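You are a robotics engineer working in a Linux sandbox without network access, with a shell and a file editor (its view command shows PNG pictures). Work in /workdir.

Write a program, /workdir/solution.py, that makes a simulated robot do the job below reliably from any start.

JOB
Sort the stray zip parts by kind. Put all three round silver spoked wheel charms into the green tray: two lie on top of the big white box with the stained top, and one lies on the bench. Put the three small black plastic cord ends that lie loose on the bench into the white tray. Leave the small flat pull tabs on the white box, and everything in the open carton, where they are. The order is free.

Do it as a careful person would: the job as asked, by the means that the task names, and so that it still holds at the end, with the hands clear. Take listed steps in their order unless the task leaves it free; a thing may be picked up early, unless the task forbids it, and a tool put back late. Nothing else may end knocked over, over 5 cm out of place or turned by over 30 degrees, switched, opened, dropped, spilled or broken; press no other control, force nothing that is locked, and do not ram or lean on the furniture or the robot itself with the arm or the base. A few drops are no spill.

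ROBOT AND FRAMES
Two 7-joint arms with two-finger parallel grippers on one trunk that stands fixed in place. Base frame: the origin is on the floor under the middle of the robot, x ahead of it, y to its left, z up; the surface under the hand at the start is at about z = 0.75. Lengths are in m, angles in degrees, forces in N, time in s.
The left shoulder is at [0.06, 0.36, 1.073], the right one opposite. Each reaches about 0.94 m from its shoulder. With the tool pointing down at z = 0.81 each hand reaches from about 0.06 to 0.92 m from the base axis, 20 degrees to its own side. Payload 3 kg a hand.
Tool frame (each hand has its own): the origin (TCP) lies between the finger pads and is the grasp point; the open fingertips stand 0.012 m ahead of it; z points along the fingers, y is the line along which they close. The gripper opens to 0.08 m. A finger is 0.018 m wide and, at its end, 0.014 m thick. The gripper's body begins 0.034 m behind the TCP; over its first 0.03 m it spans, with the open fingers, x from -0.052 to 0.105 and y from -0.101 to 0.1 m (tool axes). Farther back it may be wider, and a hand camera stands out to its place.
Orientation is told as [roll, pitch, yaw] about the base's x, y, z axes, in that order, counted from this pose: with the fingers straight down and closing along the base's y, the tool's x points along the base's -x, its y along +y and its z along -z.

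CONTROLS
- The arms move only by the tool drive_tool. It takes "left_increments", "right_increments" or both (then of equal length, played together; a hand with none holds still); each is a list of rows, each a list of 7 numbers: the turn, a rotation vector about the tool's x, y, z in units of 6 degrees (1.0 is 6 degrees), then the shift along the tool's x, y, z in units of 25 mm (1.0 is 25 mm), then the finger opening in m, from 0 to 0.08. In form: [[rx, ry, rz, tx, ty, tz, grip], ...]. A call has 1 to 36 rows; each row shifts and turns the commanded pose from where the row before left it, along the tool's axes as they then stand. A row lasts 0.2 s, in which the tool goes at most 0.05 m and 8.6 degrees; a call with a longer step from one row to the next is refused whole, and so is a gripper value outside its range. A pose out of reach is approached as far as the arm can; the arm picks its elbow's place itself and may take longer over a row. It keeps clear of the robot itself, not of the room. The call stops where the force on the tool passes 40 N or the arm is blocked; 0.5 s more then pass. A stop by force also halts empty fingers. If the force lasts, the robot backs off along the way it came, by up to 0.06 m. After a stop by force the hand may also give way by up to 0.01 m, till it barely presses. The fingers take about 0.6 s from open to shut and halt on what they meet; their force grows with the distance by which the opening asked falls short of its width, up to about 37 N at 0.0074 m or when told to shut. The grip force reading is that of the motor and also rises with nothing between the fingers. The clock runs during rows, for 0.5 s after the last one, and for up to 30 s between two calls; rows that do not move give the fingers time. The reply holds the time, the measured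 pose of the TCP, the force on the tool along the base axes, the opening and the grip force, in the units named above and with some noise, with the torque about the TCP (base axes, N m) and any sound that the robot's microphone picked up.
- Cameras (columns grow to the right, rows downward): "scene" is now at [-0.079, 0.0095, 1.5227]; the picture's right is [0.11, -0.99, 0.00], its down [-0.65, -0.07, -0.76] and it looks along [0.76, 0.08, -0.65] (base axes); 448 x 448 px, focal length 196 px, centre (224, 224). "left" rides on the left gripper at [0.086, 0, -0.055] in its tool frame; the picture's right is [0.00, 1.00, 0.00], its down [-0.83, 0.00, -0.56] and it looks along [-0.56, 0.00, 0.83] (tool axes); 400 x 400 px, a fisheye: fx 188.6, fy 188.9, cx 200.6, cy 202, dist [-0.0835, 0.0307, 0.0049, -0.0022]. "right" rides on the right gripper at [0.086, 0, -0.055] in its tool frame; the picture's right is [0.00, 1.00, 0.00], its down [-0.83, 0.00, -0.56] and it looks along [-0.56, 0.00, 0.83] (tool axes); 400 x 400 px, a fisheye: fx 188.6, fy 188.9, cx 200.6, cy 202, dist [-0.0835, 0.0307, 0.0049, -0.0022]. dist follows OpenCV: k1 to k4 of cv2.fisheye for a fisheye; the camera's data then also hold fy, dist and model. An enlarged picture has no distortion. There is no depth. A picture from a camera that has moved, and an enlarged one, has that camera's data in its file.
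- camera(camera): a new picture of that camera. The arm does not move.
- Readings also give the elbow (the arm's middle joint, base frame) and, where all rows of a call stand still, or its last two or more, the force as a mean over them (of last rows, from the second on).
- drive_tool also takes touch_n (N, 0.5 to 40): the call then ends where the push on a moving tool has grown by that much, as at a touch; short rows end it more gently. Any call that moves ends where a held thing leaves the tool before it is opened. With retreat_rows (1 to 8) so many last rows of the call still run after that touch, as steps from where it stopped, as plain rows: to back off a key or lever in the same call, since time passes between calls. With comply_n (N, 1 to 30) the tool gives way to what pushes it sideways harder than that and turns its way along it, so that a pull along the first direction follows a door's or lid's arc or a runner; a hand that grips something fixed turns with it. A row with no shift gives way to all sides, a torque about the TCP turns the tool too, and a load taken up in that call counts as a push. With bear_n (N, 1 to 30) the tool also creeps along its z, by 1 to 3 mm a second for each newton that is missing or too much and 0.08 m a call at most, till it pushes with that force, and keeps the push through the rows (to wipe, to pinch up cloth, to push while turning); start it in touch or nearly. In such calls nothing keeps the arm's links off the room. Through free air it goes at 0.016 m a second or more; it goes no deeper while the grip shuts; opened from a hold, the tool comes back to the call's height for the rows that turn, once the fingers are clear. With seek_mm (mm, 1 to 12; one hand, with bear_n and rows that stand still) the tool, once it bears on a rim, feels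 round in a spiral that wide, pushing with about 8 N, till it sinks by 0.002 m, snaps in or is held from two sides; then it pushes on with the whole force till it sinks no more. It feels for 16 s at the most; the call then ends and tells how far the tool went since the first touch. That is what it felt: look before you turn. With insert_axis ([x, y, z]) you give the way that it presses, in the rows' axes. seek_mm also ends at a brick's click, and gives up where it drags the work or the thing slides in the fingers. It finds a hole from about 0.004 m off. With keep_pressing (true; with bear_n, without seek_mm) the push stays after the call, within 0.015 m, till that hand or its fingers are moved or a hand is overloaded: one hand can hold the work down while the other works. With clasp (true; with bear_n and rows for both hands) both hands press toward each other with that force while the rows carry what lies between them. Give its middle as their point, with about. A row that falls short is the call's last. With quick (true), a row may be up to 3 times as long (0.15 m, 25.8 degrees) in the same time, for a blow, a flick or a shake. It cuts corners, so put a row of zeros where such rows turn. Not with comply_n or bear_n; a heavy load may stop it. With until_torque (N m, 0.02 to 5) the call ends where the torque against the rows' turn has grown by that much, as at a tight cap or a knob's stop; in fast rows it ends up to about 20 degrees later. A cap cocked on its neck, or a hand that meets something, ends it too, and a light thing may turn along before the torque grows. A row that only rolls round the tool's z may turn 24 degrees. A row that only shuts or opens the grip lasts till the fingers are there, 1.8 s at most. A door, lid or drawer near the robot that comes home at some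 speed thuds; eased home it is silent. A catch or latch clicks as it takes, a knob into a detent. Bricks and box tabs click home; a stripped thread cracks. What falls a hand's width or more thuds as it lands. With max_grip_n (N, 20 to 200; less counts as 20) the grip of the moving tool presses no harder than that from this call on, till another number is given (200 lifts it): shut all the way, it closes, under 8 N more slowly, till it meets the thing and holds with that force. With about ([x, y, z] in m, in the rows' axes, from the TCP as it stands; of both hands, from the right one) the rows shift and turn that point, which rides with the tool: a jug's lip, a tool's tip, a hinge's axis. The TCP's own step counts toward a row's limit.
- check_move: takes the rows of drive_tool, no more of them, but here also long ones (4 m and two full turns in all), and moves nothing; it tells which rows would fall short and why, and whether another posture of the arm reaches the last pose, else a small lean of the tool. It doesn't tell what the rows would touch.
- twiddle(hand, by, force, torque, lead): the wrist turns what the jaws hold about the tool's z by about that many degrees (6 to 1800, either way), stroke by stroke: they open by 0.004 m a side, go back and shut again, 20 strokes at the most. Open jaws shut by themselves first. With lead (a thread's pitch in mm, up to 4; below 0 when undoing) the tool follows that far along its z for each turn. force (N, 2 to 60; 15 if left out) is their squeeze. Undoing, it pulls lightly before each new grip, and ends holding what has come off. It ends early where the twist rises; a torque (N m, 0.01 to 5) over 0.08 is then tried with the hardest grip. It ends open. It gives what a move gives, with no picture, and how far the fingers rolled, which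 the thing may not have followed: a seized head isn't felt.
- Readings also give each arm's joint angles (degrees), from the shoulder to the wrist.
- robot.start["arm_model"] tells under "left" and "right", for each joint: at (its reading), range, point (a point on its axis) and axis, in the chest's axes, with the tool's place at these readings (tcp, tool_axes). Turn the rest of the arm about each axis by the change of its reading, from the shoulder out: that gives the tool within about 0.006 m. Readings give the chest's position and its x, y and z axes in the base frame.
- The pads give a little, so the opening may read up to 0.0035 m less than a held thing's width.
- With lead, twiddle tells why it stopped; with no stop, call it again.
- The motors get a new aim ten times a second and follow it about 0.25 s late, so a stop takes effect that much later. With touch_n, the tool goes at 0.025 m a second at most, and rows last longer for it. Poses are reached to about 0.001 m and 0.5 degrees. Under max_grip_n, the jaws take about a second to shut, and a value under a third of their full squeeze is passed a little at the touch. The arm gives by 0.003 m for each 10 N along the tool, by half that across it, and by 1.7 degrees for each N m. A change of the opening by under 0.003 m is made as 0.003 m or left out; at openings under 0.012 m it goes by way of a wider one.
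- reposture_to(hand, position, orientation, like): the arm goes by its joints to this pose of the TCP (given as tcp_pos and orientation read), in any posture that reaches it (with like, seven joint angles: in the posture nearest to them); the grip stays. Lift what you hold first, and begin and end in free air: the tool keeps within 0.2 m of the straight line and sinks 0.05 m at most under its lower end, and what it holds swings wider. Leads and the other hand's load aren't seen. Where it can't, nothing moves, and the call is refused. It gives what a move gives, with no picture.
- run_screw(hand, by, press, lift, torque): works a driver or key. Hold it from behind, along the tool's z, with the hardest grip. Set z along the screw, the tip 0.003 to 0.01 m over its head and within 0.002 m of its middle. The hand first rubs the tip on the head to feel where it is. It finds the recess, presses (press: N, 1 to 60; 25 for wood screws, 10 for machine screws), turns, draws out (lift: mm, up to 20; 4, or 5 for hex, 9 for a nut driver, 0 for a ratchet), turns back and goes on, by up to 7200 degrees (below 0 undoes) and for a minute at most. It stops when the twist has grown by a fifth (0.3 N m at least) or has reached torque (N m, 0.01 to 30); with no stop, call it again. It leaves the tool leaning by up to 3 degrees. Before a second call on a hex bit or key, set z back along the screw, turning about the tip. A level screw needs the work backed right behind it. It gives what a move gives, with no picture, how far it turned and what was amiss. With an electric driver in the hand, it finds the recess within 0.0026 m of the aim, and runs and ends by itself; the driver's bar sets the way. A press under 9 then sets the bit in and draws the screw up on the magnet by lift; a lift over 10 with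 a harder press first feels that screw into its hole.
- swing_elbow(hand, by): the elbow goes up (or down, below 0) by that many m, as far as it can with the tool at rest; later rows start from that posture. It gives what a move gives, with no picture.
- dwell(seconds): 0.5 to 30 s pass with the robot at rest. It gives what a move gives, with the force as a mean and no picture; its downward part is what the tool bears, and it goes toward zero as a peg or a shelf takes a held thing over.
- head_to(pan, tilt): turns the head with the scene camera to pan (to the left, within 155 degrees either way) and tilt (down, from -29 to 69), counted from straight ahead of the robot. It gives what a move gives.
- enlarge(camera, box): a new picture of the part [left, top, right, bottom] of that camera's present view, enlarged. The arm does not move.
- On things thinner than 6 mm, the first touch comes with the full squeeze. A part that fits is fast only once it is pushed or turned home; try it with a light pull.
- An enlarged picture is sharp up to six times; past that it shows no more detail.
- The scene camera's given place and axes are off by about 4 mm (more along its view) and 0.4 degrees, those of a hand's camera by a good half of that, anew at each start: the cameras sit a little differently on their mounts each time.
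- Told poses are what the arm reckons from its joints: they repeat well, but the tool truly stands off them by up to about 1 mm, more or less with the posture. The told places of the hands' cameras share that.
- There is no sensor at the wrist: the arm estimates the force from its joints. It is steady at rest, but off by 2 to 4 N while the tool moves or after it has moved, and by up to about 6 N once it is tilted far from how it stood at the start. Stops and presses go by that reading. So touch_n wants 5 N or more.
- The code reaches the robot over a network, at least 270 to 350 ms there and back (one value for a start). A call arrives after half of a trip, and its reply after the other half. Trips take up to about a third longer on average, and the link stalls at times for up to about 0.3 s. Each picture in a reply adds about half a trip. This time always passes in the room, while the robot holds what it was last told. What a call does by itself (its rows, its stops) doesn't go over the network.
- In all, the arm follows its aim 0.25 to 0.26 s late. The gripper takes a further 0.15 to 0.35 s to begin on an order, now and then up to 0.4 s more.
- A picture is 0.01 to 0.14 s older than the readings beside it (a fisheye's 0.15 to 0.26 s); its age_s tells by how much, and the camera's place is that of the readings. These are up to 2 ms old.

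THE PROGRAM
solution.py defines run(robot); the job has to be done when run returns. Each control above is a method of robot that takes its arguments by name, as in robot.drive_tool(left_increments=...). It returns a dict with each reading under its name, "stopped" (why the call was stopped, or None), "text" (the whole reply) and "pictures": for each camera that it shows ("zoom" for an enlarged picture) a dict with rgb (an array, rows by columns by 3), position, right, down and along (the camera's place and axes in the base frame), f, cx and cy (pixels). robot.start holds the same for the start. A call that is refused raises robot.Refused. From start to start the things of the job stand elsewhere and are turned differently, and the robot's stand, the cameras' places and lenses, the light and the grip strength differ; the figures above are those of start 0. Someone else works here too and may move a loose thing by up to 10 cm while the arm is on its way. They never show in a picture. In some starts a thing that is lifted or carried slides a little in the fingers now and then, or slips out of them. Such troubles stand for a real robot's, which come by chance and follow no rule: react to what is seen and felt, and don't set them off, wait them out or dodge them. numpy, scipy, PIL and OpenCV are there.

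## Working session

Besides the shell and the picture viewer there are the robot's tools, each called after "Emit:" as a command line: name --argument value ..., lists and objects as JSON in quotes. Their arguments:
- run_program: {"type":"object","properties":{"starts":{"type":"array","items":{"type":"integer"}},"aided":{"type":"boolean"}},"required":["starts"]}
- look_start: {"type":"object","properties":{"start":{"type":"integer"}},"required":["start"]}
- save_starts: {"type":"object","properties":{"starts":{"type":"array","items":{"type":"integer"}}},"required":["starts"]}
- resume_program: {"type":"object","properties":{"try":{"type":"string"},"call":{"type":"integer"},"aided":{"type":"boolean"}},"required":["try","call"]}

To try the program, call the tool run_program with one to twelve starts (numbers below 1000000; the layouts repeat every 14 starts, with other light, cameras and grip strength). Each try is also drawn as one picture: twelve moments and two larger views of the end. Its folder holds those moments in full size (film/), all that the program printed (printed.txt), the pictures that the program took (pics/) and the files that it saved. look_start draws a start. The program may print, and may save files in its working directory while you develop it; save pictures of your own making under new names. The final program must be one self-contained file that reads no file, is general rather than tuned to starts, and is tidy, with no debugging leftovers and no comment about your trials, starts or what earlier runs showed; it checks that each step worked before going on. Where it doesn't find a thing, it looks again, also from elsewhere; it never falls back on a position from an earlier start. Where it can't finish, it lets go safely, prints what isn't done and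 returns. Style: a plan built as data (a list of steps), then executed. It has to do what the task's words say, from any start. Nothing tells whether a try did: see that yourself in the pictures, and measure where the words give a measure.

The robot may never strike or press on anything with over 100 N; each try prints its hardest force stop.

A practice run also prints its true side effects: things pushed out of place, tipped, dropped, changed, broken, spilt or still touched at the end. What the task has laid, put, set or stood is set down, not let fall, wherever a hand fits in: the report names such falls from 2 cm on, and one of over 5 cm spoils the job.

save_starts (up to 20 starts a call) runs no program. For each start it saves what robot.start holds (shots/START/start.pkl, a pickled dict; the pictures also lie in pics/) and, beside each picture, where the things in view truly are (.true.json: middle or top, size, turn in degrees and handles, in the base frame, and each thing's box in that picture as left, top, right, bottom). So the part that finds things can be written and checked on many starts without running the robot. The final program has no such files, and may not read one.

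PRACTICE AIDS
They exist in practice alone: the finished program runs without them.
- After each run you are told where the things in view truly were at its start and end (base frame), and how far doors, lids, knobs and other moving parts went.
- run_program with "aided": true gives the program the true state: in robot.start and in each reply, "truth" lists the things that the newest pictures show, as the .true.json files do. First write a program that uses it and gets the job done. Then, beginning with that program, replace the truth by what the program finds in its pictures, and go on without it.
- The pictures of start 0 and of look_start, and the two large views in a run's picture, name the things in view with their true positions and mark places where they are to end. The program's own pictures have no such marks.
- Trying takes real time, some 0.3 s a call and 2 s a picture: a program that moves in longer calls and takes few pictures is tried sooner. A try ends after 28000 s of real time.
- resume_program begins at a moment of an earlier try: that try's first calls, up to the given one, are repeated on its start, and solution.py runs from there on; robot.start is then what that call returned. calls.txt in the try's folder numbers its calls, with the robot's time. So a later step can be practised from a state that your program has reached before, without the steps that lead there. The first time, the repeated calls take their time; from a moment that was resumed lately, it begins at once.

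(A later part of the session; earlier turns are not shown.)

View /workdir/pics/all_left.png

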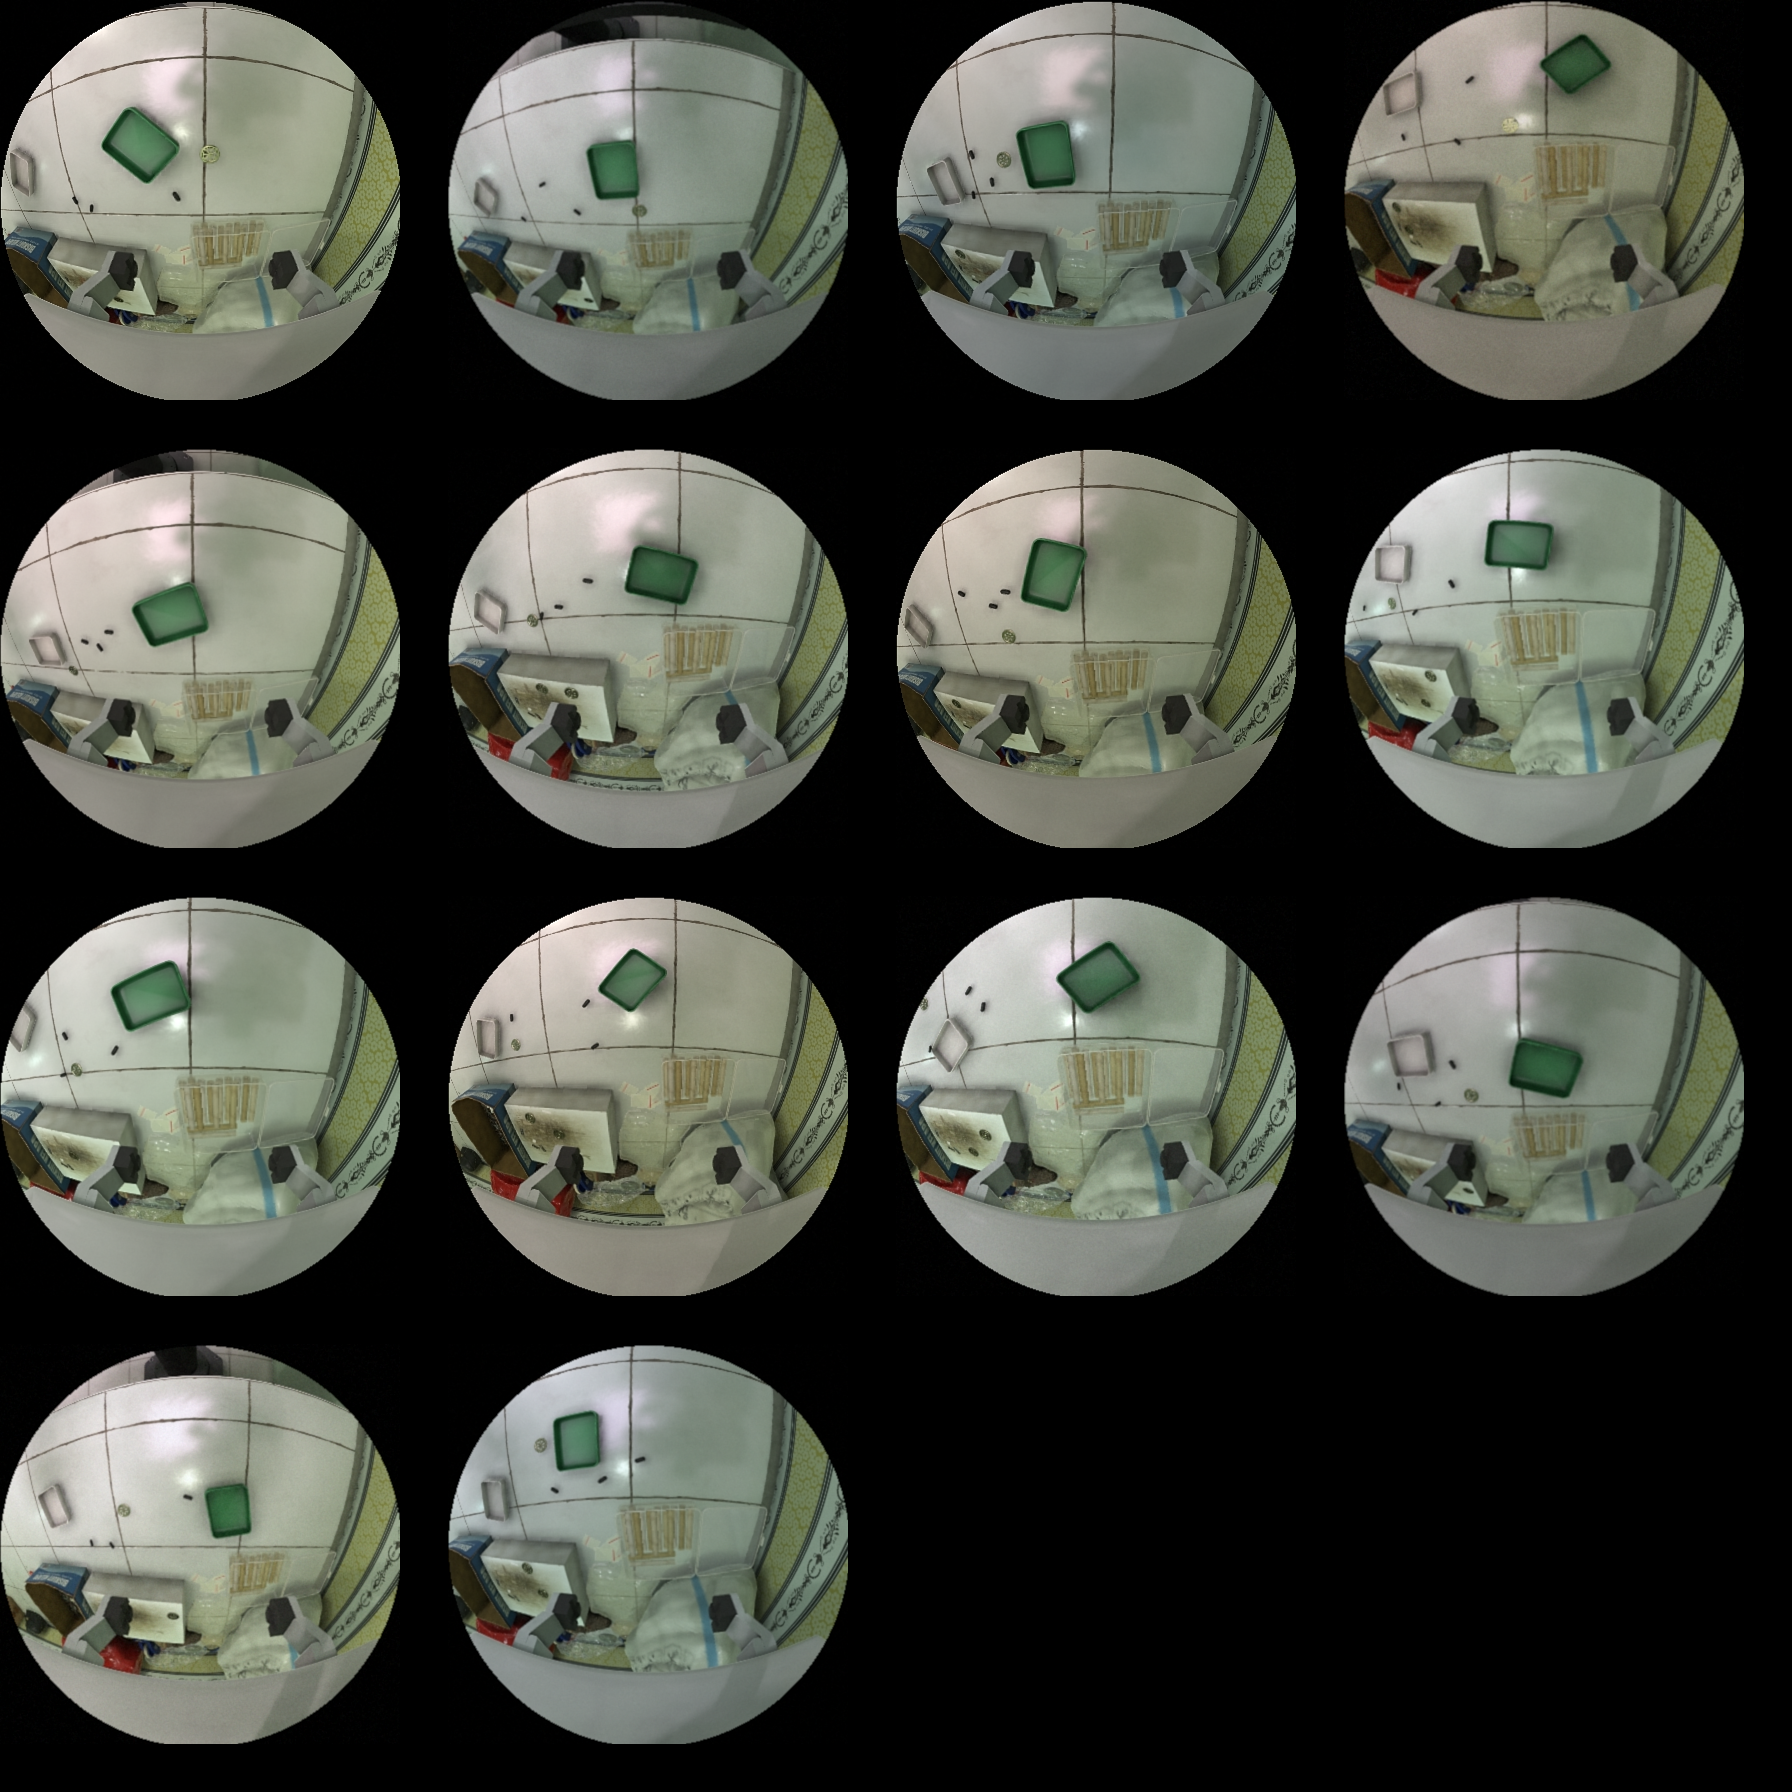

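```bash
cd /workdir; cat > lib0.py <<'E'
import numpy as np, cv2, pickle, time
from scipy.spatial.transform import Rotation as Rot
R0=np.diag([-1.,1,-1])
def rot_of(rpy): return Rot.from_euler('xyz',rpy,degrees=True).as_matrix()@R0
def rpy_of(R): return Rot.from_matrix(R@R0.T).as_euler('xyz',degrees=True)
def pose(st,h): return np.array(st[h+'_tcp_pos']),rot_of(st[h+'_orientation'])
def rows_to(p0,Ra,p1,Rb,grip,step=0.04,turn=8.0,n=None):
    rv=Rot.from_matrix(Ra.T@Rb).as_rotvec()
    if n is None: n=int(max(1,np.ceil(np.linalg.norm(p1-p0)/step),np.ceil(np.degrees(np.linalg.norm(rv))/turn)))
    rows=[];R=Ra
    for i in range(n):
        d=R.T@(p1-p0)/n
        rows.append([*(np.degrees(rv/n)/6),*(d/0.025),grip])
        R=R@Rot.from_rotvec(rv/n).as_matrix()
    return [[float(x) for x in r] for r in rows]
class B:
    def __init__(s,robot): s.r=robot; s.st=robot.start; s.n=0
    def go(s,h,p,R,grip=0.08,step=0.04,**kw):
        p0,Ra=pose(s.st,h)
        rows=rows_to(p0,Ra,np.array(p,float),R,grip,step)
        for i in range(0,len(rows),36):
            s.st=s.r.drive_tool(**{h+'_increments':rows[i:i+36]},**kw)
        q,Rq=pose(s.st,h)
        print(h,'t',s.st['time'],'want',np.round(p,4),'got',q,'ang err',round(np.degrees(Rot.from_matrix(Rq.T@R).magnitude()),2),'F',s.st[h+'_wrist_force'],'w',s.st[h+'_grip_width'],'q',s.st[h+'_joint angles'],s.st['stopped'],list(s.st.get('pictures',{})))
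        return s.st
    def save(s,st,name):
        pickle.dump(dict(st),open(name+'.pkl','wb'))
E
cat lib0.py > solution.py; cat >> solution.py <<'E'
def run(robot):
    b=B(robot)
    b.go('left',[0.45,0.42,1.05],rot_of([0,0,0]))
    print(b.st['text'])
    b.go('right',[0.45,-0.42,1.05],rot_of([0,0,0]))
    b.st=robot.head_to(pan=0,tilt=42)
    print(b.st['text'])
    b.save(robot.camera(camera='scene'),'a')
    z=robot.enlarge(camera='scene',box=[180,160,330,260]); b.save(z,'b'); print(z['text'])
    z=robot.enlarge(camera='scene',box=[200,170,275,245]); b.save(z,'c')
    b.go('right',[0.72,-0.15,1.02],rot_of([0,0,0]))
    z=robot.camera(camera='right');b.save(z,'d')
    z=robot.enlarge(camera='right',box=[130,130,290,290]); b.save(z,'e'); print(z['text'])
    b.go('right',[0.6,-0.15,1.05],rot_of([0,0,90]))
    b.go('right',[0.6,-0.15,1.05],rot_of([0,0,180]))
    az=15
    R=Rot.from_euler('yz',[-35,az],degrees=True).as_matrix()@rot_of([0,0,180])
    b.go('right',[0.86,-0.12,0.98],R)
    z=robot.camera(camera='right');b.save(z,'f')
    z=robot.enlarge(camera='right',box=[100,80,300,280]); b.save(z,'g')
    z=robot.enlarge(camera='scene',box=[200,140,330,270]); b.save(z,'h')
    for t in z['truth']: print(t)
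E
```

```text
(no output)
```

Emit:
run_program --starts '[6]' --aided true

```text
start 6: the program ran to its end; ended at 21 s after 15 calls; force stops 0; side effects: none; picture: runs/002_start6/film.png
truly, at the start (base frame, m): wheel charm middle [0.946, -0.148, 0.842], turned -29.0 degrees; green sorting tray middle [0.508, 0.201, 0.763], turned 161.0 degrees; wheel charm middle [0.779, -0.104, 0.842], turned 85.0 degrees; wheel charm middle [0.632, 0.088, 0.752], turned 139.0 degrees; cord end middle [0.533, 0.103, 0.755], turned -104.0 degrees; white sorting tray middle [0.578, -0.23, 0.763], turned 42.0 degrees; cord end middle [0.559, 0.068, 0.755], turned -107.0 degrees; cord end middle [0.52, -0.013, 0.755], turned -123.0 degrees; zip pull tab middle [0.841, -0.168, 0.841], turned -20.0 degrees; zip pull tab middle [0.82, -0.252, 0.766], turned 130.0 degrees; roll of small bags middle [0.723, 0.297, 0.773], turned 4.0 degrees; roll of small bags middle [0.725, 0.263, 0.773], turned 4.0 degrees; long zip puller middle [0.76, -0.359, 0.767], turned 2.0 degrees; zip pull tab middle [0.813, -0.273, 0.763], turned -141.0 degrees; roll of small bags middle [0.726, 0.246, 0.773], turned 4.0 degrees; roll of small bags middle [0.72, 0.332, 0.773], turned 4.0 degrees
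truly, at the end (base frame, m): wheel charm middle [0.946, -0.148, 0.842], turned -29.0 degrees; green sorting tray middle [0.508, 0.201, 0.763], turned 161.0 degrees; wheel charm middle [0.779, -0.104, 0.842], turned 85.0 degrees; wheel charm middle [0.632, 0.088, 0.752], turned 139.0 degrees; cord end middle [0.533, 0.103, 0.755], turned -104.0 degrees; white sorting tray middle [0.578, -0.23, 0.763], turned 42.0 degrees; cord end middle [0.559, 0.068, 0.755], turned -107.0 degrees; cord end middle [0.52, -0.013, 0.755], turned -123.0 degrees; zip pull tab middle [0.904, -0.117, 0.841], turned -165.0 degrees; zip pull tab middle [0.9, -0.143, 0.841], turned 61.0 degrees; zip pull tab middle [0.841, -0.168, 0.841], turned -20.0 degrees; white counting box middle [0.871, -0.049, 0.795], turned -93.0 degrees; cord end middle [0.908, -0.239, 0.759], turned -50.0 degrees; zip pull tab middle [0.901, -0.261, 0.764], turned -77.0 degrees; cord end middle [0.886, -0.261, 0.759], turned 63.0 degrees; cord end middle [0.921, -0.256, 0.759], turned 68.0 degrees
truly, parts that move: clear box lid turns from 0 (shut) to 184 (open) degrees: 184 at the start, 184 to 184 on the way, 184 at the end
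.9, 6.9, 23.0, 113.7, -3.6, 59.7, -155.9] None []
right t 19.8 want [ 0.86 -0.12  0.98] got [ 0.8588 -0.1193  0.9811] ang err 0.53 F [1.1, 2.2, -0.4] w 0.08 q [3.7, 45.5, 16.7, 78.4, -25.1, 24.3, -163.3] None []
{'name': 'wheel charm', 'centre': [0.946, -0.148, 0.842], 'size': [0.034, 0.032, 0.004], 'yaw': -29.0, 'tilt': 0, 'foot_top_z': [0.84, 0.844]}
{'name': 'green sorting tray', 'centre': [0.508, 0.201, 0.763], 'size': [0.115, 0.09, 0.026], 'yaw': 161.0, 'tilt': 0, 'foot_top_z': [0.75, 0.776]}
{'name': 'wheel charm', 'centre': [0.779, -0.104, 0.842], 'size': [0.034, 0.032, 0.004], 'yaw': 85.0, 'tilt': 0, 'foot_top_z': [0.84, 0.844]}
{'name': 'wheel charm', 'centre': [0.632, 0.088, 0.752], 'size': [0.034, 0.032, 0.004], 'yaw': 139.0, 'tilt': 0, 'foot_top_z': [0.75, 0.754]}
{'name': 'cord end', 'centre': [0.533, 0.103, 0.755], 'size': [0.021, 0.009, 0.009], 'yaw': -104.0, 'tilt': 0, 'foot_top_z': [0.75, 0.759]}
{'name': 'white sorting tray', 'centre': [0.578, -0.23, 0.763], 'size': [0.115, 0.09, 0.026], 'yaw': 42.0, 'tilt': 0, 'foot_top_z': [0.75, 0.776]}
{'name': 'cord end', 'centre': [0.559, 0.068, 0.755], 'size': [0.021, 0.009, 0.009], 'yaw': -107.0, 'tilt': 0, 'foot_top_z': [0.75, 0.759]}
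{'name': 'cord end', 'centre': [0.52, -0.013, 0.755], 'size': [0.021, 0.009, 0.009], 'yaw': -123.0, 'tilt': 0, 'foot_top_z': [0.75, 0.759]}
{'name': 'zip pull tab', 'centre': [0.904, -0.117, 0.841], 'size': [0.028, 0.011, 0.002], 'yaw': -165.0, 'tilt': 0, 'foot_top_z': [0.84, 0.842]}
{'name': 'zip pull tab', 'centre': [0.9, -0.143, 0.841], 'size': [0.028, 0.011, 0.002], 'yaw': 61.0, 'tilt': 180, 'foot_top_z': [0.84, 0.842]}
{'name': 'zip pull tab', 'centre': [0.841, -0.168, 0.841], 'size': [0.028, 0.011, 0.002], 'yaw': -20.0, 'tilt': 0, 'foot_top_z': [0.84, 0.842]}
{'name': 'white counting box', 'centre': [0.871, -0.049, 0.795], 'size': [0.302, 0.239, 0.09], 'yaw': -93.0, 'tilt': 0, 'foot_top_z': [0.75, 0.84]}
{'name': 'cord end', 'centre': [0.908, -0.239, 0.759], 'size': [0.021, 0.009, 0.009], 'yaw': -50.0, 'tilt': 0, 'foot_top_z': [0.754, 0.763]}
{'name': 'zip pull tab', 'centre': [0.901, -0.261, 0.764], 'size': [0.028, 0.011, 0.002], 'yaw': -77.0, 'tilt': 0, 'foot_top_z': [0.763, 0.765]}
{'name': 'cord end', 'centre': [0.886, -0.261, 0.759], 'size': [0.021, 0.009, 0.009], 'yaw': 63.0, 'tilt': 1, 'foot_top_z': [0.754, 0.763]}
{'name': 'cord end', 'centre': [0.921, -0.256, 0.759], 'size': [0.021, 0.009, 0.009], 'yaw': 68.0, 'tilt': 0, 'foot_top_z': [0.754, 0.763]}
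```

```bash
cd /workdir/runs/002_start6; ls . pics film; cat calls.txt | cut -c1-200; head -c 4500 printed.txt; python3 -c "
import pickle,numpy as np
from PIL import Image
W=Image.new('RGB',(448*4,448*2))
for i,n in enumerate('abcdefgh'):
    d=pickle.load(open(n+'.pkl','rb'))
    for c,p in d['pictures'].items():
        print(n,c,p['rgb'].shape,p['f'],p['cx'],p['cy'],p['along'],p.get('model'))
        W.paste(Image.fromarray(p['rgb']),(448*(i%4),448*(i//4)))
W.save('/workdir/pics/t.png')
"
```

```text
.:
a.pkl
b.pkl
c.pkl
calls.txt
d.pkl
e.pkl
f.pkl
film
film.png
g.pkl
h.pkl
pics
printed.txt
solution.py

film:
00_0s.png
01_0s.png
02_6s.png
03_6s.png
04_6s.png
05_6s.png
06_14s.png
07_14s.png
08_20s.png
09_20s.png
10_21s.png
11_21s.png

pics:
000_left.json
000_left.png
000_right.json
000_right.png
000_scene.json
000_scene.png
005_scene.json
005_scene.png
006_zoom.json
006_zoom.png
007_zoom.json
007_zoom.png
009_right.json
009_right.png
010_zoom.json
010_zoom.png
016_right.json
016_right.png
017_zoom.json
017_zoom.png
018_zoom.json
018_zoom.png
1 1.7 s drive_tool
2 4.2 s drive_tool
3 5.6 s head_to
4 5.9 s camera
5 6.5 s enlarge
6 6.9 s enlarge
7 10.0 s drive_tool
8 10.3 s camera
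9 10.8 s enlarge
10 14.3 s drive_tool
11 17.5 s drive_tool
12 19.8 s drive_tool
13 20.1 s camera
14 20.6 s enlarge
15 21.1 s enlarge
left t 1.7 want [0.45 0.42 1.05] got [0.4495 0.4203 1.05  ] ang err 0.17 F [-0.2, 1.1, 0.1] w 0.08 q [-3.0, -25.8, -5.6, 148.2, -2.7, 57.4, -6.7] None []
time: 1.7
left_tcp_pos: [0.4495, 0.4203, 1.05]
left_orientation: [-0.1, -0.1, -0.1]
left_wrist_force: [-0.2, 1.1, 0.1]
left_moment: [-0.07, -0.19, 0.08]
left_grip_width: 0.08
left_gripper_force: 0.1
left_joint angles: [-3.0, -25.8, -5.6, 148.2, -2.7, 57.4, -6.7]
left_elbow: [-0.0042, 0.365, 1.3929]
right_tcp_pos: [0.6536, -0.2249, 1.0199]
right_orientation: [0.0, 0.0, 0.0]
right_wrist_force: [0.4, -0.1, 1.4]
right_moment: [-0.02, 0.04, -0.01]
right_grip_width: 0.08
right_gripper_force: 0.1
right_joint angles: [8.4, 13.1, 4.7, 109.1, -1.3, 57.8, 13.7]
right_elbow: [0.2089, -0.3311, 1.3619]
left joints allow a turn about the tool's z of: [250.0, -180.0]
chest position: [0.0, 0.0001, 1.073]
chest axes: [[1.0, 0.0001, -0.0001], [-0.0001, 1.0, 0.0001], [0.0001, -0.0001, 1.0]]
head pan, tilt: [-4.2, 40.6]
right t 4.2 want [ 0.45 -0.42  1.05] got [ 0.4504 -0.4201  1.0502] ang err 0.14 F [2.9, 2.7, 0.0] w 0.08 q [-2.2, -25.7, -6.3, 148.0, -3.0, 57.5, -6.3] None []
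time: 5.6
left_tcp_pos: [0.4496, 0.4204, 1.0499]
left_orientation: [0.0, 0.0, 0.0]
left_wrist_force: [-0.5, 1.0, -0.8]
left_moment: [-0.16, -0.2, -0.01]
left_grip_width: 0.08
left_gripper_force: 0.1
left_joint angles: [-3.1, -25.7, -5.5, 148.1, -2.8, 57.5, -6.5]
left_elbow: [-0.003, 0.365, 1.3931]
right_tcp_pos: [0.4504, -0.4201, 1.0503]
right_orientation: [0.0, 0.0, 0.0]
right_wrist_force: [2.6, 1.7, -0.5]
right_moment: [-0.09, 0.3, 0.04]
right_grip_width: 0.08
right_gripper_force: 0.0
right_joint angles: [-2.2, -25.6, -6.2, 147.9, -3.2, 57.7, -6.2]
right_elbow: [-0.0031, -0.3661, 1.3931]
chest position: [-0.0001, 0.0002, 1.073]
chest axes: [[1.0, 0.0, 0.0], [0.0, 1.0, 0.0], [0.0, 0.0, 1.0]]
head pan, tilt: [0.0, 41.9]
2.99 times; it has an f, cx and cy of its own
right t 10.0 want [ 0.72 -0.15  1.02] got [ 0.72   -0.1499  1.0208] ang err 0.28 F [2.4, 0.6, -0.9] w 0.08 q [12.4, 28.4, 6.6, 86.3, -3.5, 65.7, 19.7] None []
2.07 times; it has an f, cx and cy of its own
right t 14.3 want [ 0.6  -0.15  1.05] got [ 0.6002 -0.1506  1.0484] ang err 0.46 F [0.1, 0.5, 0.7] w 0.08 q [3.2, 6.8, 18.6, 113.8, -2.1, 59.5, -67.6] None []
right t 17.5 want [ 0.6  -0.15  1.05] got [ 0.6001 -0.1492  1.0499] ang err 0.54 F [-0.1, 0.8, 1.3] w 0.08 q [-0.9, 6.9, 23.0, 113.7, -3.6, 59.7, -155.9] None []
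right t 19.8 want [ 0.86 -0.12  0.98] got [ 0.8588 -0.1193  0.9811] ang err 0.53 F [1.1, 2.2, -0.4] w 0.08 q [3.7, 45.5, 16.7, 78.4, -25.1, 24.3, -163.3] None []
{'name': 'wheel charm', 'centre': [0.946, -0.148, 0.842], 'size': [0.034, 0.032, 0.004], 'yaw': -29.0, 'tilt': 0, 'foot_top_z': [0.84, 0.844]}
{'name': 'green sorting tray', 'centre': [0.508, 0.201, 0.763], 'size': [0.115, 0.09, 0.026], 'yaw': 161.0, 'tilt': 0, 'foot_top_z': [0.75, 0.776]}
{'name': 'wheel charm', 'centre': [0.779, -0.104, 0.842], 'size': [0.034, 0.032, 0.004], 'yaw': 85.0, 'tilt': 0, 'foot_top_z': [0.84, 0.844]}
{'name': 'wheel charm', 'centre': [0.632, 0.088, 0.752], 'size': [0.034, 0.032, 0.004], 'yaw': 139.0, 'tilt': 0, 'foot_top_z': [0.75, 0.754]}
{'name': 'cord end', 'centre': [0.533, 0.103, 0.755], 'size': [0.021, 0.009, 0.009], 'yaw': -104.0, 'tilt': 0, 'foot_top_z': [0.75, 0.759]}
{'name': 'white sorting tray', 'centre': [0.578, -0.23, 0.763], 'size': [0.115, 0.09, 0.026], 'yaw': 42.0, 'tilt': 0, 'foot_top_z': [0.75, 0.776]}
{'name': 'cord end', 'centre': [0.559, 0.068, 0.755], 'size': [0.021, 0.009, 0.009], 'yaw': -107.0, 'tilt': 0, 'foot_top_z': [0.75, 0.759]}
{'name': 'cord end', 'centre': [0.52, -0.013, 0.755], 'size': [0.021, 0.009, 0.009], 'yaw': -123.0, 'tilt': 0, 'foot_top_z': [0.75, 0.759]}
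{'name': 'zip pull tab', 'centre': [0.904, -0.117, 0.841], 'size': [0.028, 0.011, 0.002], 'yaw': -165.0, 'tilt': 0, 'foot_top_z': [0.84, 0.842]}
{'name': 'zip pull tab', 'centre': [0.9, -0.143, 0.841], 'size': [0.028, 0.011, 0.002], 'yaw': 61.0, 'tilt': 180, 'foot_top_z': [0.84, 0.842]}
{'name': 'zip pull tab', 'centre': [0.841, -0.168, 0.841], 'size': [0.028, 0.011, 0.002], 'yaw': -20.0, 'tilt': 0, 'foot_top_z': [0.84, 0.842]}
{'name': 'white counting box', 'centre': [0.871, -0.049, 0.795], 'size': [0.302, 0.239, 0.09], 'yaw': -93.0, 'tilt': 0, 'foot_top_z': [0.75, 0.84]}
{'name': 'cord end', 'centre': [0.908, -0.239, 0.759], 'size': [0.021, 0.009, 0.009], 'yaw': -50.0, 'tilt': 0, 'foot_top_z': [0.754, 0.763]}
{'name': 'zip pull tab', 'centre': [0.901, -0.26a scene (448, 448, 3) 230.1 224.0 224.0 [ 7.439e-01  1.000e-04 -6.682e-01] None
b zoom (448, 448, 3) 687.2 131.4 265.8 [ 7.439e-01  1.000e-04 -6.682e-01] None
c zoom (448, 448, 3) 1374.4 143.4 322.6 [ 7.439e-01  1.000e-04 -6.682e-01] None
d right (400, 400, 3) 188.6 200.6 202.0 [ 5.631e-01 -5.000e-04 -8.264e-01] fisheye
e zoom (400, 400, 3) 389.6 172.0 176.1 [ 5.633e-01 -1.000e-04 -8.263e-01] None
f right (400, 400, 3) 188.6 200.6 202.0 [ 8.6e-03 -4.0e-04 -1.0e+00] fisheye
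g zoom (400, 400, 3) 263.5 201.5 254.3 [ 9.2e-03 -1.0e-04 -1.0e+00] None
h zoom (448, 448, 3) 792.9 82.7 289.5 [ 7.440e-01  1.000e-04 -6.682e-01] None
```

View /workdir/pics/t.png

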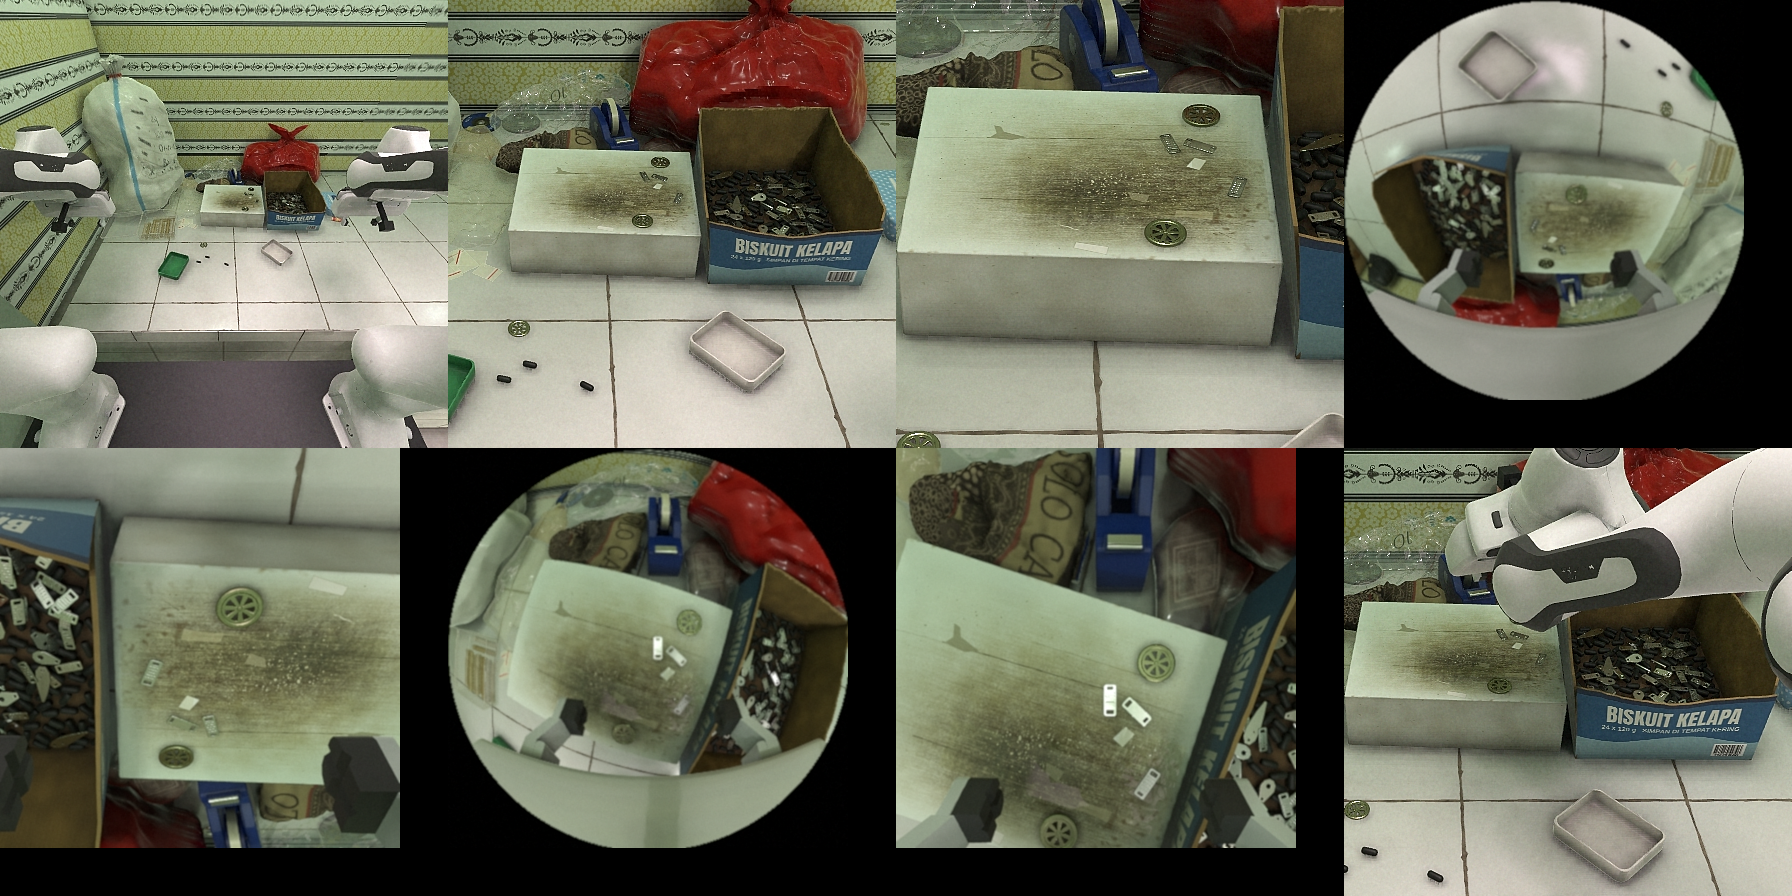

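```bash
cd /workdir; cat > geo.py <<'E'
import numpy as np,cv2,pickle
def project(c,P):
    P=np.asarray(P,float); d=P-c['position']
    x,y,z=d@c['right'],d@c['down'],d@c['along']
    if c.get('model')=='fisheye':
        r=np.hypot(x,y)+1e-12; t=np.arctan2(r,z); k=c['dist']
        s=t*(1+k[0]*t**2+k[1]*t**4+k[2]*t**6+k[3]*t**8)/r
        return np.stack([c['cx']+c['f']*x*s,c['cy']+c['fy']*y*s],-1)
    return np.stack([c['cx']+c['f']*x/z,c['cy']+c.get('fy',c['f'])*y/z],-1)
def ortho(c,x0,x1,y0,y1,z,res=0.001):
    X,Y=np.meshgrid(np.arange(x1,x0,-res),np.arange(y1,y0,-res),indexing='ij')
    uv=project(c,np.stack([X,Y,np.full_like(X,z)],-1)).astype(np.float32)
    return cv2.remap(c['rgb'],uv[...,0]-.5,uv[...,1]-.5,cv2.INTER_CUBIC)
def load(f): return list(pickle.load(open(f,'rb'))['pictures'].values())[0]
E
python3 -c "
from geo import *
from PIL import Image
rows=[]
for z in [0.87,0.89]:
  ims=[]
  for n in 'begd':
    im=ortho(load(f'runs/002_start6/{n}.pkl'),0.68,1.08,-0.3,-0.1,z,0.001).copy()
    for x in np.arange(0.7,1.08,0.05):
        for y in np.arange(-0.3,-0.1,0.02): cv2.circle(im,(int(round((-0.1-y)/0.001)),int(round((1.08-x)/0.001))),1,(255,0,255) if abs(y+0.2)>1e-6 else (0,255,255),-1)
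    ims.append(im)
  rows.append(np.hstack(ims))
Image.fromarray(np.vstack(rows)).resize((1200,1200)).save('pics/t.png')
"
```

```text
(no output)
```

View /workdir/pics/t.png

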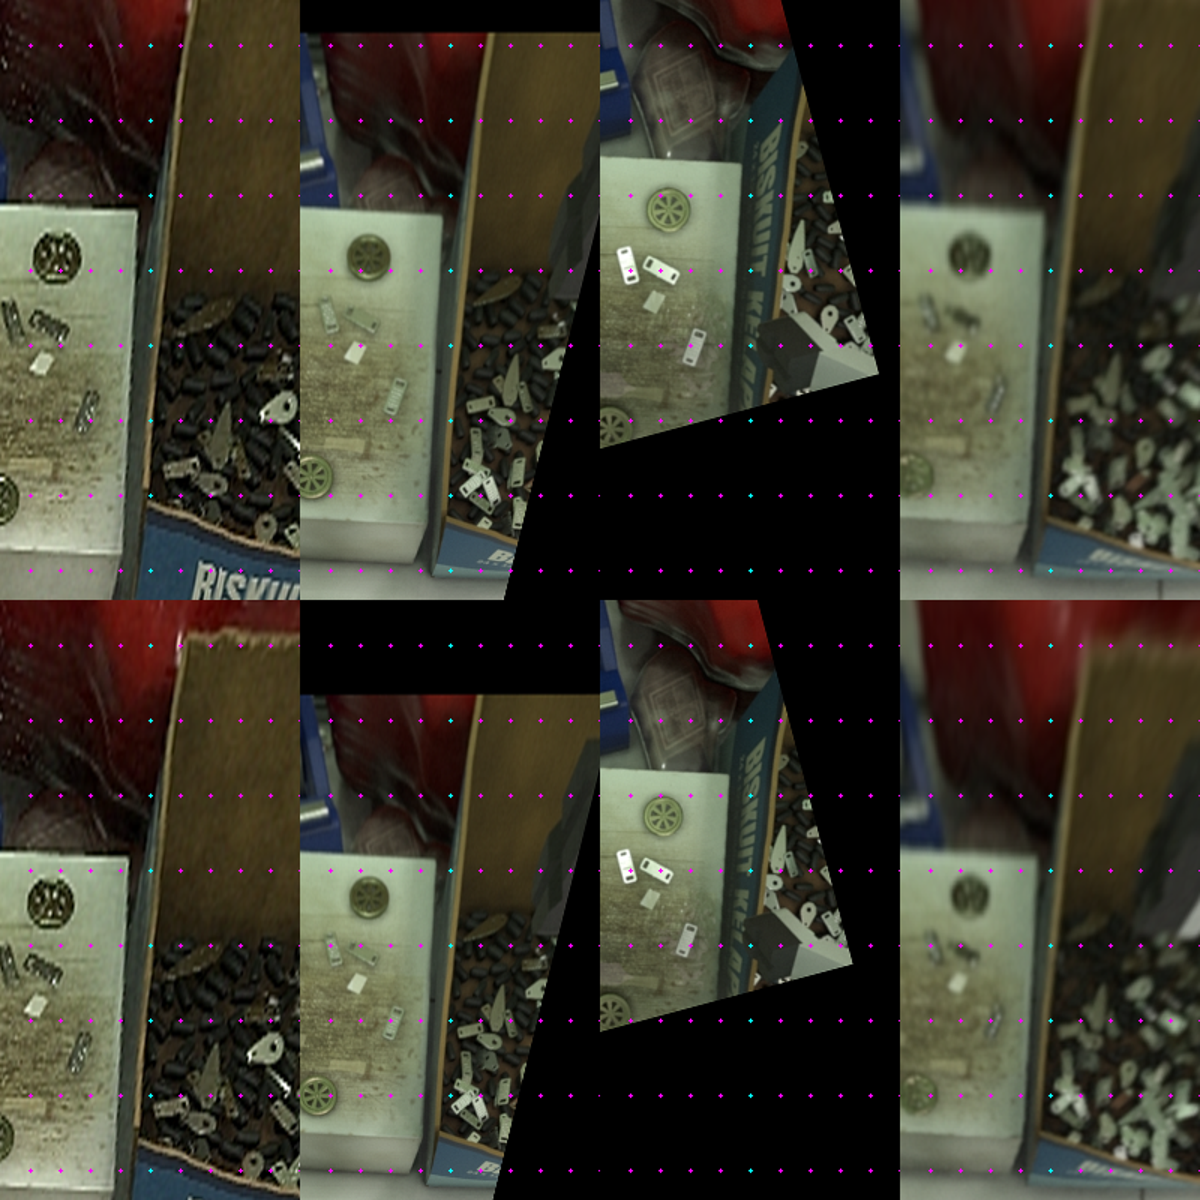

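```bash
cd /workdir; cat lib0.py > solution.py; cat >> solution.py <<'E'
def run(robot):
    b=B(robot)
    import io,contextlib
    def go(*a,**k):
        with contextlib.redirect_stdout(io.StringIO()): return b.go(*a,**k)
    go('right',[0.58,-0.45,1.0],rot_of([0,0,90]))
    go('right',[0.58,-0.45,0.9],rot_of([0,0,180]))
    def probe(pitch,roll,grip):
        R=Rot.from_euler('yx',[-pitch,roll],degrees=True).as_matrix()@rot_of([0,0,180])
        n=R.T@np.array([0,0,-1.])
        g=grip/2+0.014
        pts=[[x,y,0.012] for x in(-.009,.009) for y in(-g,g)]
        f=max(np.dot(p,n) for p in pts)
        big=max(np.dot([x,y,-0.034],n) for x in(-.052,.03) for y in(-.101,.101))
        top=0.75+max(f,big)+0.008
        go('right',[0.58,-0.45,top+0.03],R,grip)
        go('right',[0.58,-0.45,top],R,grip)
        go('right',[0.58,-0.45,0.75+f-0.005],R,grip,step=0.0015,touch_n=5)
        s=b.st; p,Rr=pose(s,'right')
        d=robot.dwell(seconds=0.5); b.st=d
        print('pitch',pitch,'roll',roll,'grip',grip,'n',np.round(Rr.T@[0,0,-1],3),'h',round(p[2]-.75,4),round(d['right_tcp_pos'][2]-.75,4),'finger',round(f,4),'big',round(big,4),'F',s['right_wrist_force'],d['right_wrist_force'],'M',d['right_moment'],(s['stopped'] or '')[:30])
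        if pitch==0 and roll==0: print(s['text'][-900:]); print(s['stopped'])
        go('right',[0.58,-0.45,top+0.03],R,grip)
    for a in [(0,0,.05),(20,0,.05),(35,0,.05),(45,0,.05),(52,0,.05),(60,0,.05),(70,0,.05),(40,10,0.),(40,20,0.),(40,20,.08),(40,30,.08),(40,-20,0.),(40,-30,.08),(0,-15,.0),(0,-35,.0),(0,35,.0),(0,50,0.)]:
        probe(*a)
E
```

```text
(no output)
```

Emit:
run_program --starts '[2]'

```text
start 2: the program ran to its end; ended at 154 s after 88 calls; force stops 1, the hardest at 40 N; side effects: none; picture: runs/003_start2/film.png
truly, at the start (base frame, m): wheel charm middle [0.77, -0.122, 0.842], turned -176.0 degrees; green sorting tray middle [0.567, 0.138, 0.763], turned 5.0 degrees; wheel charm middle [0.921, -0.072, 0.842], turned 68.0 degrees; wheel charm middle [0.573, 0.044, 0.752], turned 17.0 degrees; cord end middle [0.619, 0.004, 0.755], turned 175.0 degrees; white sorting tray middle [0.607, -0.143, 0.763], turned -173.0 degrees; cord end middle [0.552, -0.034, 0.755], turned 13.0 degrees; cord end middle [0.65, -0.064, 0.755], turned 170.0 degrees; zip pull tab middle [0.841, -0.168, 0.841], turned -20.0 degrees; roll of small bags middle [0.726, 0.246, 0.773], turned 4.0 degrees; roll of small bags middle [0.725, 0.263, 0.773], turned 4.0 degrees; roll of small bags middle [0.723, 0.297, 0.773], turned 4.0 degrees; roll of small bags middle [0.72, 0.254, 0.761], turned 4.0 degrees; roll of small bags middle [0.722, 0.237, 0.761], turned 4.0 degrees; roll of small bags middle [0.722, 0.272, 0.761], turned 4.0 degrees; roll of small bags middle [0.723, 0.289, 0.761], turned 4.0 degrees
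truly, at the end (base frame, m): wheel charm middle [0.77, -0.122, 0.842], turned -176.0 degrees; green sorting tray middle [0.567, 0.138, 0.763], turned 5.0 degrees; wheel charm middle [0.573, 0.044, 0.752], turned 17.0 degrees; cord end middle [0.619, 0.004, 0.755], turned 175.0 degrees; white sorting tray middle [0.607, -0.143, 0.763], turned -173.0 degrees; cord end middle [0.552, -0.034, 0.755], turned 13.0 degrees; cord end middle [0.65, -0.064, 0.755], turned 170.0 degrees; roll of small bags middle [0.726, 0.246, 0.773], turned 4.0 degrees; roll of small bags middle [0.725, 0.263, 0.773], turned 4.0 degrees; roll of small bags middle [0.723, 0.297, 0.773], turned 4.0 degrees; roll of small bags middle [0.72, 0.254, 0.761], turned 4.0 degrees; roll of small bags middle [0.722, 0.237, 0.761], turned 4.0 degrees; roll of small bags middle [0.722, 0.272, 0.761], turned 4.0 degrees; roll of small bags middle [0.723, 0.289, 0.761], turned 4.0 degrees; roll of small bags middle [0.72, 0.332, 0.773], turned 4.0 degrees; roll of small bags middle [0.72, 0.306, 0.761], turned 4.0 degrees
in row 8 (right hand):
pitch 35 roll 0 grip 0.05 n [-0.562  0.006  0.827] h 0.0213 0.0213 finger 0.015 big 0.002 F [1.3, -1.5, -0.6] [1.3, -1.4, -0.6] M [0.1, 0.02, -0.02] 
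pitch 45 roll 0 grip 0.05 n [-0.598  0.003  0.802] h 0.0518 0.0519 finger 0.0148 big 0.0127 F [2.0, -1.4, -1.8] [2.0, -1.4, -1.9] M [0.21, 0.04, -0.03] 
pitch 52 roll 0 grip 0.05 n [-0.624  0.045  0.78 ] h 0.0416 0.0416 finger 0.0145 big 0.02 F [1.0, -1.7, -0.3] [1.2, -1.7, -0.2] M [0.05, -0.04, 0.06] 
pitch 60 roll 0 grip 0.05 n [-0.627  0.052  0.778] h 0.0426 0.0427 finger 0.0138 big 0.028 F [0.9, -0.8, 0.7] [0.9, -0.7, 0.6] M [0.05, -0.01, -0.04] 
pitch 70 roll 0 grip 0.05 n [-0.639  0.063  0.767] h 0.0457 0.0458 finger 0.0126 big 0.0372 F [0.7, -1.6, -0.2] [0.8, -1.5, -0.3] M [0.12, -0.05, 0.0] 
pitch 40 roll 10 grip 0.0 n [-0.623  0.176  0.763] h 0.0345 0.0345 finger 0.0172 big 0.0248 F [0.0, -1.8, -0.4] [0.0, -1.8, -0.5] M [0.11, -0.02, -0.02] 
pitch 40 roll 20 grip 0.0 n [-0.6    0.339  0.724] h 0.0185 0.0185 finger 0.0189 big 0.0415 F [0.2, -1.1, 0.5] [0.3, -1.2, 0.6] M [0.07, -0.01, -0.04] stopped in row 23 (right hand)
pitch 40 roll 20 grip 0.08 n [-0.603  0.341  0.721] h 0.0323 0.0323 finger 0.0325 big 0.0415 F [0.2, -0.7, 1.6] [0.2, -0.9, 1.4] M [0.06, 0.15, -0.05] stopped in row 14 (right hand)
pitch 40 roll 30 grip 0.08 n [-0.559  0.5    0.661] h 0.0399 0.0399 finger 0.04 big 0.0569 F [1.8, -1.0, 1.4] [1.6, -1.0, 1.5] M [-0.03, 0.09, 0.03] stopped in row 20 (right hand)
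pitch 40 roll -20 grip 0.0 n [-0.585 -0.128  0.801] h 0.0689 0.069 finger 0.0189 big 0.0415 F [1.1, -1.1, -0.7] [1.2, -1.1, -0.7] M [0.05, 0.0, 0.0] 
pitch 40 roll -30 grip 0.08 n [-0.542 -0.342  0.768] h 0.0669 0.0669 finger 0.04 big 0.0569 F [0.1, -1.2, -1.2] [0.2, -1.2, -1.3] M [0.07, -0.02, 0.01] 
pitch 0 roll -15 grip 0.0 n [ 0.    -0.257  0.966] h 0.015 0.015 finger 0.0152 big -0.0067 F [0.9, -0.5, -1.0] [0.8, -0.4, -0.9] M [0.06, 0.08, 0.04] stopped in row 8 (right hand):
pitch 0 roll -35 grip 0.0 n [-0.002 -0.571  0.821] h 0.0256 0.0255 finger 0.0179 big 0.0301 F [0.5, 1.3, -1.9] [0.6, 1.5, -1.9] M [-0.26, 0.13, -0.13] stopped in row 10 (right hand)
pitch 0 roll 35 grip 0.0 n [-0.003  0.574  0.819] h 0.0245 0.0246 finger 0.0179 big 0.0301 F [-0.2, 1.5, 1.6] [0.0, 1.3, 1.1] M [-0.14, -0.1, -0.26] stopped in row 12 (right hand)
pitch 0 roll 50 grip 0.0 n [0.005 0.765 0.644] h 0.0493 0.0492 finger 0.0184 big 0.0555 F [0.3, 2.0, 1.7] [0.4, 2.0, 0.3] M [-0.2, -0.11, -0.15] stopped in row 12 (right hand)
```

```bash
cd /workdir; cat $(ls -d runs/*|tail -1)/printed.txt | grep -v '^left\|^chest'
```

```text
pitch 0 roll 0 grip 0.05 n [-0.002  0.002  1.   ] h 0.0121 0.0121 finger 0.012 big -0.034 F [0.2, 0.4, -1.3] [0.1, 0.4, -1.1] M [0.01, 0.12, -0.08] stopped in row 8 (right hand):
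orientation: [0.1, 0.0, -0.1]
right_tcp_pos: [0.5795, -0.4505, 0.7621]
right_orientation: [-0.1, 0.1, 180.0]
right_wrist_force: [0.2, 0.4, -1.3]
right_moment: [0.02, 0.11, -0.08]
right_grip_width: 0.0499
right_gripper_force: 0.1
right_joint angles: [-12.3, 30.7, 2.0, 129.6, -2.7, 19.7, -188.0]
right_elbow: [0.288, -0.407, 1.303]
right joints allow a turn about the tool's z of: [350.0, -60.0]
head pan, tilt: [14.7, 35.4]
stopped in row 8 (right hand): the force on the tool changed by as much as was asked; the commanded pose now lies on the row's line, as far along as the tool got
stopped in row 8 (right hand): the force on the tool changed by as much as was asked; the commanded pose now lies on the row's line, as far along as the tool got
pitch 20 roll 0 grip 0.05 n [-0.344  0.002  0.939] h 0.0143 0.0143 finger 0.0144 big -0.0142 F [0.9, -0.4, -1.4] [0.7, -0.5, -1.4] M [0.06, -0.05, -0.02] stopped in row 8 (right hand):
pitch 35 roll 0 grip 0.05 n [-0.562  0.006  0.827] h 0.0213 0.0213 finger 0.015 big 0.002 F [1.3, -1.5, -0.6] [1.3, -1.4, -0.6] M [0.1, 0.02, -0.02] 
pitch 45 roll 0 grip 0.05 n [-0.598  0.003  0.802] h 0.0518 0.0519 finger 0.0148 big 0.0127 F [2.0, -1.4, -1.8] [2.0, -1.4, -1.9] M [0.21, 0.04, -0.03] 
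pitch 52 roll 0 grip 0.05 n [-0.624  0.045  0.78 ] h 0.0416 0.0416 finger 0.0145 big 0.02 F [1.0, -1.7, -0.3] [1.2, -1.7, -0.2] M [0.05, -0.04, 0.06] 
pitch 60 roll 0 grip 0.05 n [-0.627  0.052  0.778] h 0.0426 0.0427 finger 0.0138 big 0.028 F [0.9, -0.8, 0.7] [0.9, -0.7, 0.6] M [0.05, -0.01, -0.04] 
pitch 70 roll 0 grip 0.05 n [-0.639  0.063  0.767] h 0.0457 0.0458 finger 0.0126 big 0.0372 F [0.7, -1.6, -0.2] [0.8, -1.5, -0.3] M [0.12, -0.05, 0.0] 
pitch 40 roll 10 grip 0.0 n [-0.623  0.176  0.763] h 0.0345 0.0345 finger 0.0172 big 0.0248 F [0.0, -1.8, -0.4] [0.0, -1.8, -0.5] M [0.11, -0.02, -0.02] 
pitch 40 roll 20 grip 0.0 n [-0.6    0.339  0.724] h 0.0185 0.0185 finger 0.0189 big 0.0415 F [0.2, -1.1, 0.5] [0.3, -1.2, 0.6] M [0.07, -0.01, -0.04] stopped in row 23 (right hand)
pitch 40 roll 20 grip 0.08 n [-0.603  0.341  0.721] h 0.0323 0.0323 finger 0.0325 big 0.0415 F [0.2, -0.7, 1.6] [0.2, -0.9, 1.4] M [0.06, 0.15, -0.05] stopped in row 14 (right hand)
pitch 40 roll 30 grip 0.08 n [-0.559  0.5    0.661] h 0.0399 0.0399 finger 0.04 big 0.0569 F [1.8, -1.0, 1.4] [1.6, -1.0, 1.5] M [-0.03, 0.09, 0.03] stopped in row 20 (right hand)
pitch 40 roll -20 grip 0.0 n [-0.585 -0.128  0.801] h 0.0689 0.069 finger 0.0189 big 0.0415 F [1.1, -1.1, -0.7] [1.2, -1.1, -0.7] M [0.05, 0.0, 0.0] 
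pitch 40 roll -30 grip 0.08 n [-0.542 -0.342  0.768] h 0.0669 0.0669 finger 0.04 big 0.0569 F [0.1, -1.2, -1.2] [0.2, -1.2, -1.3] M [0.07, -0.02, 0.01] 
pitch 0 roll -15 grip 0.0 n [ 0.    -0.257  0.966] h 0.015 0.015 finger 0.0152 big -0.0067 F [0.9, -0.5, -1.0] [0.8, -0.4, -0.9] M [0.06, 0.08, 0.04] stopped in row 8 (right hand):
pitch 0 roll -35 grip 0.0 n [-0.002 -0.571  0.821] h 0.0256 0.0255 finger 0.0179 big 0.0301 F [0.5, 1.3, -1.9] [0.6, 1.5, -1.9] M [-0.26, 0.13, -0.13] stopped in row 10 (right hand)
pitch 0 roll 35 grip 0.0 n [-0.003  0.574  0.819] h 0.0245 0.0246 finger 0.0179 big 0.0301 F [-0.2, 1.5, 1.6] [0.0, 1.3, 1.1] M [-0.14, -0.1, -0.26] stopped in row 12 (right hand)
pitch 0 roll 50 grip 0.0 n [0.005 0.765 0.644] h 0.0493 0.0492 finger 0.0184 big 0.0555 F [0.3, 2.0, 1.7] [0.4, 2.0, 0.3] M [-0.2, -0.11, -0.15] stopped in row 12 (right hand)
```

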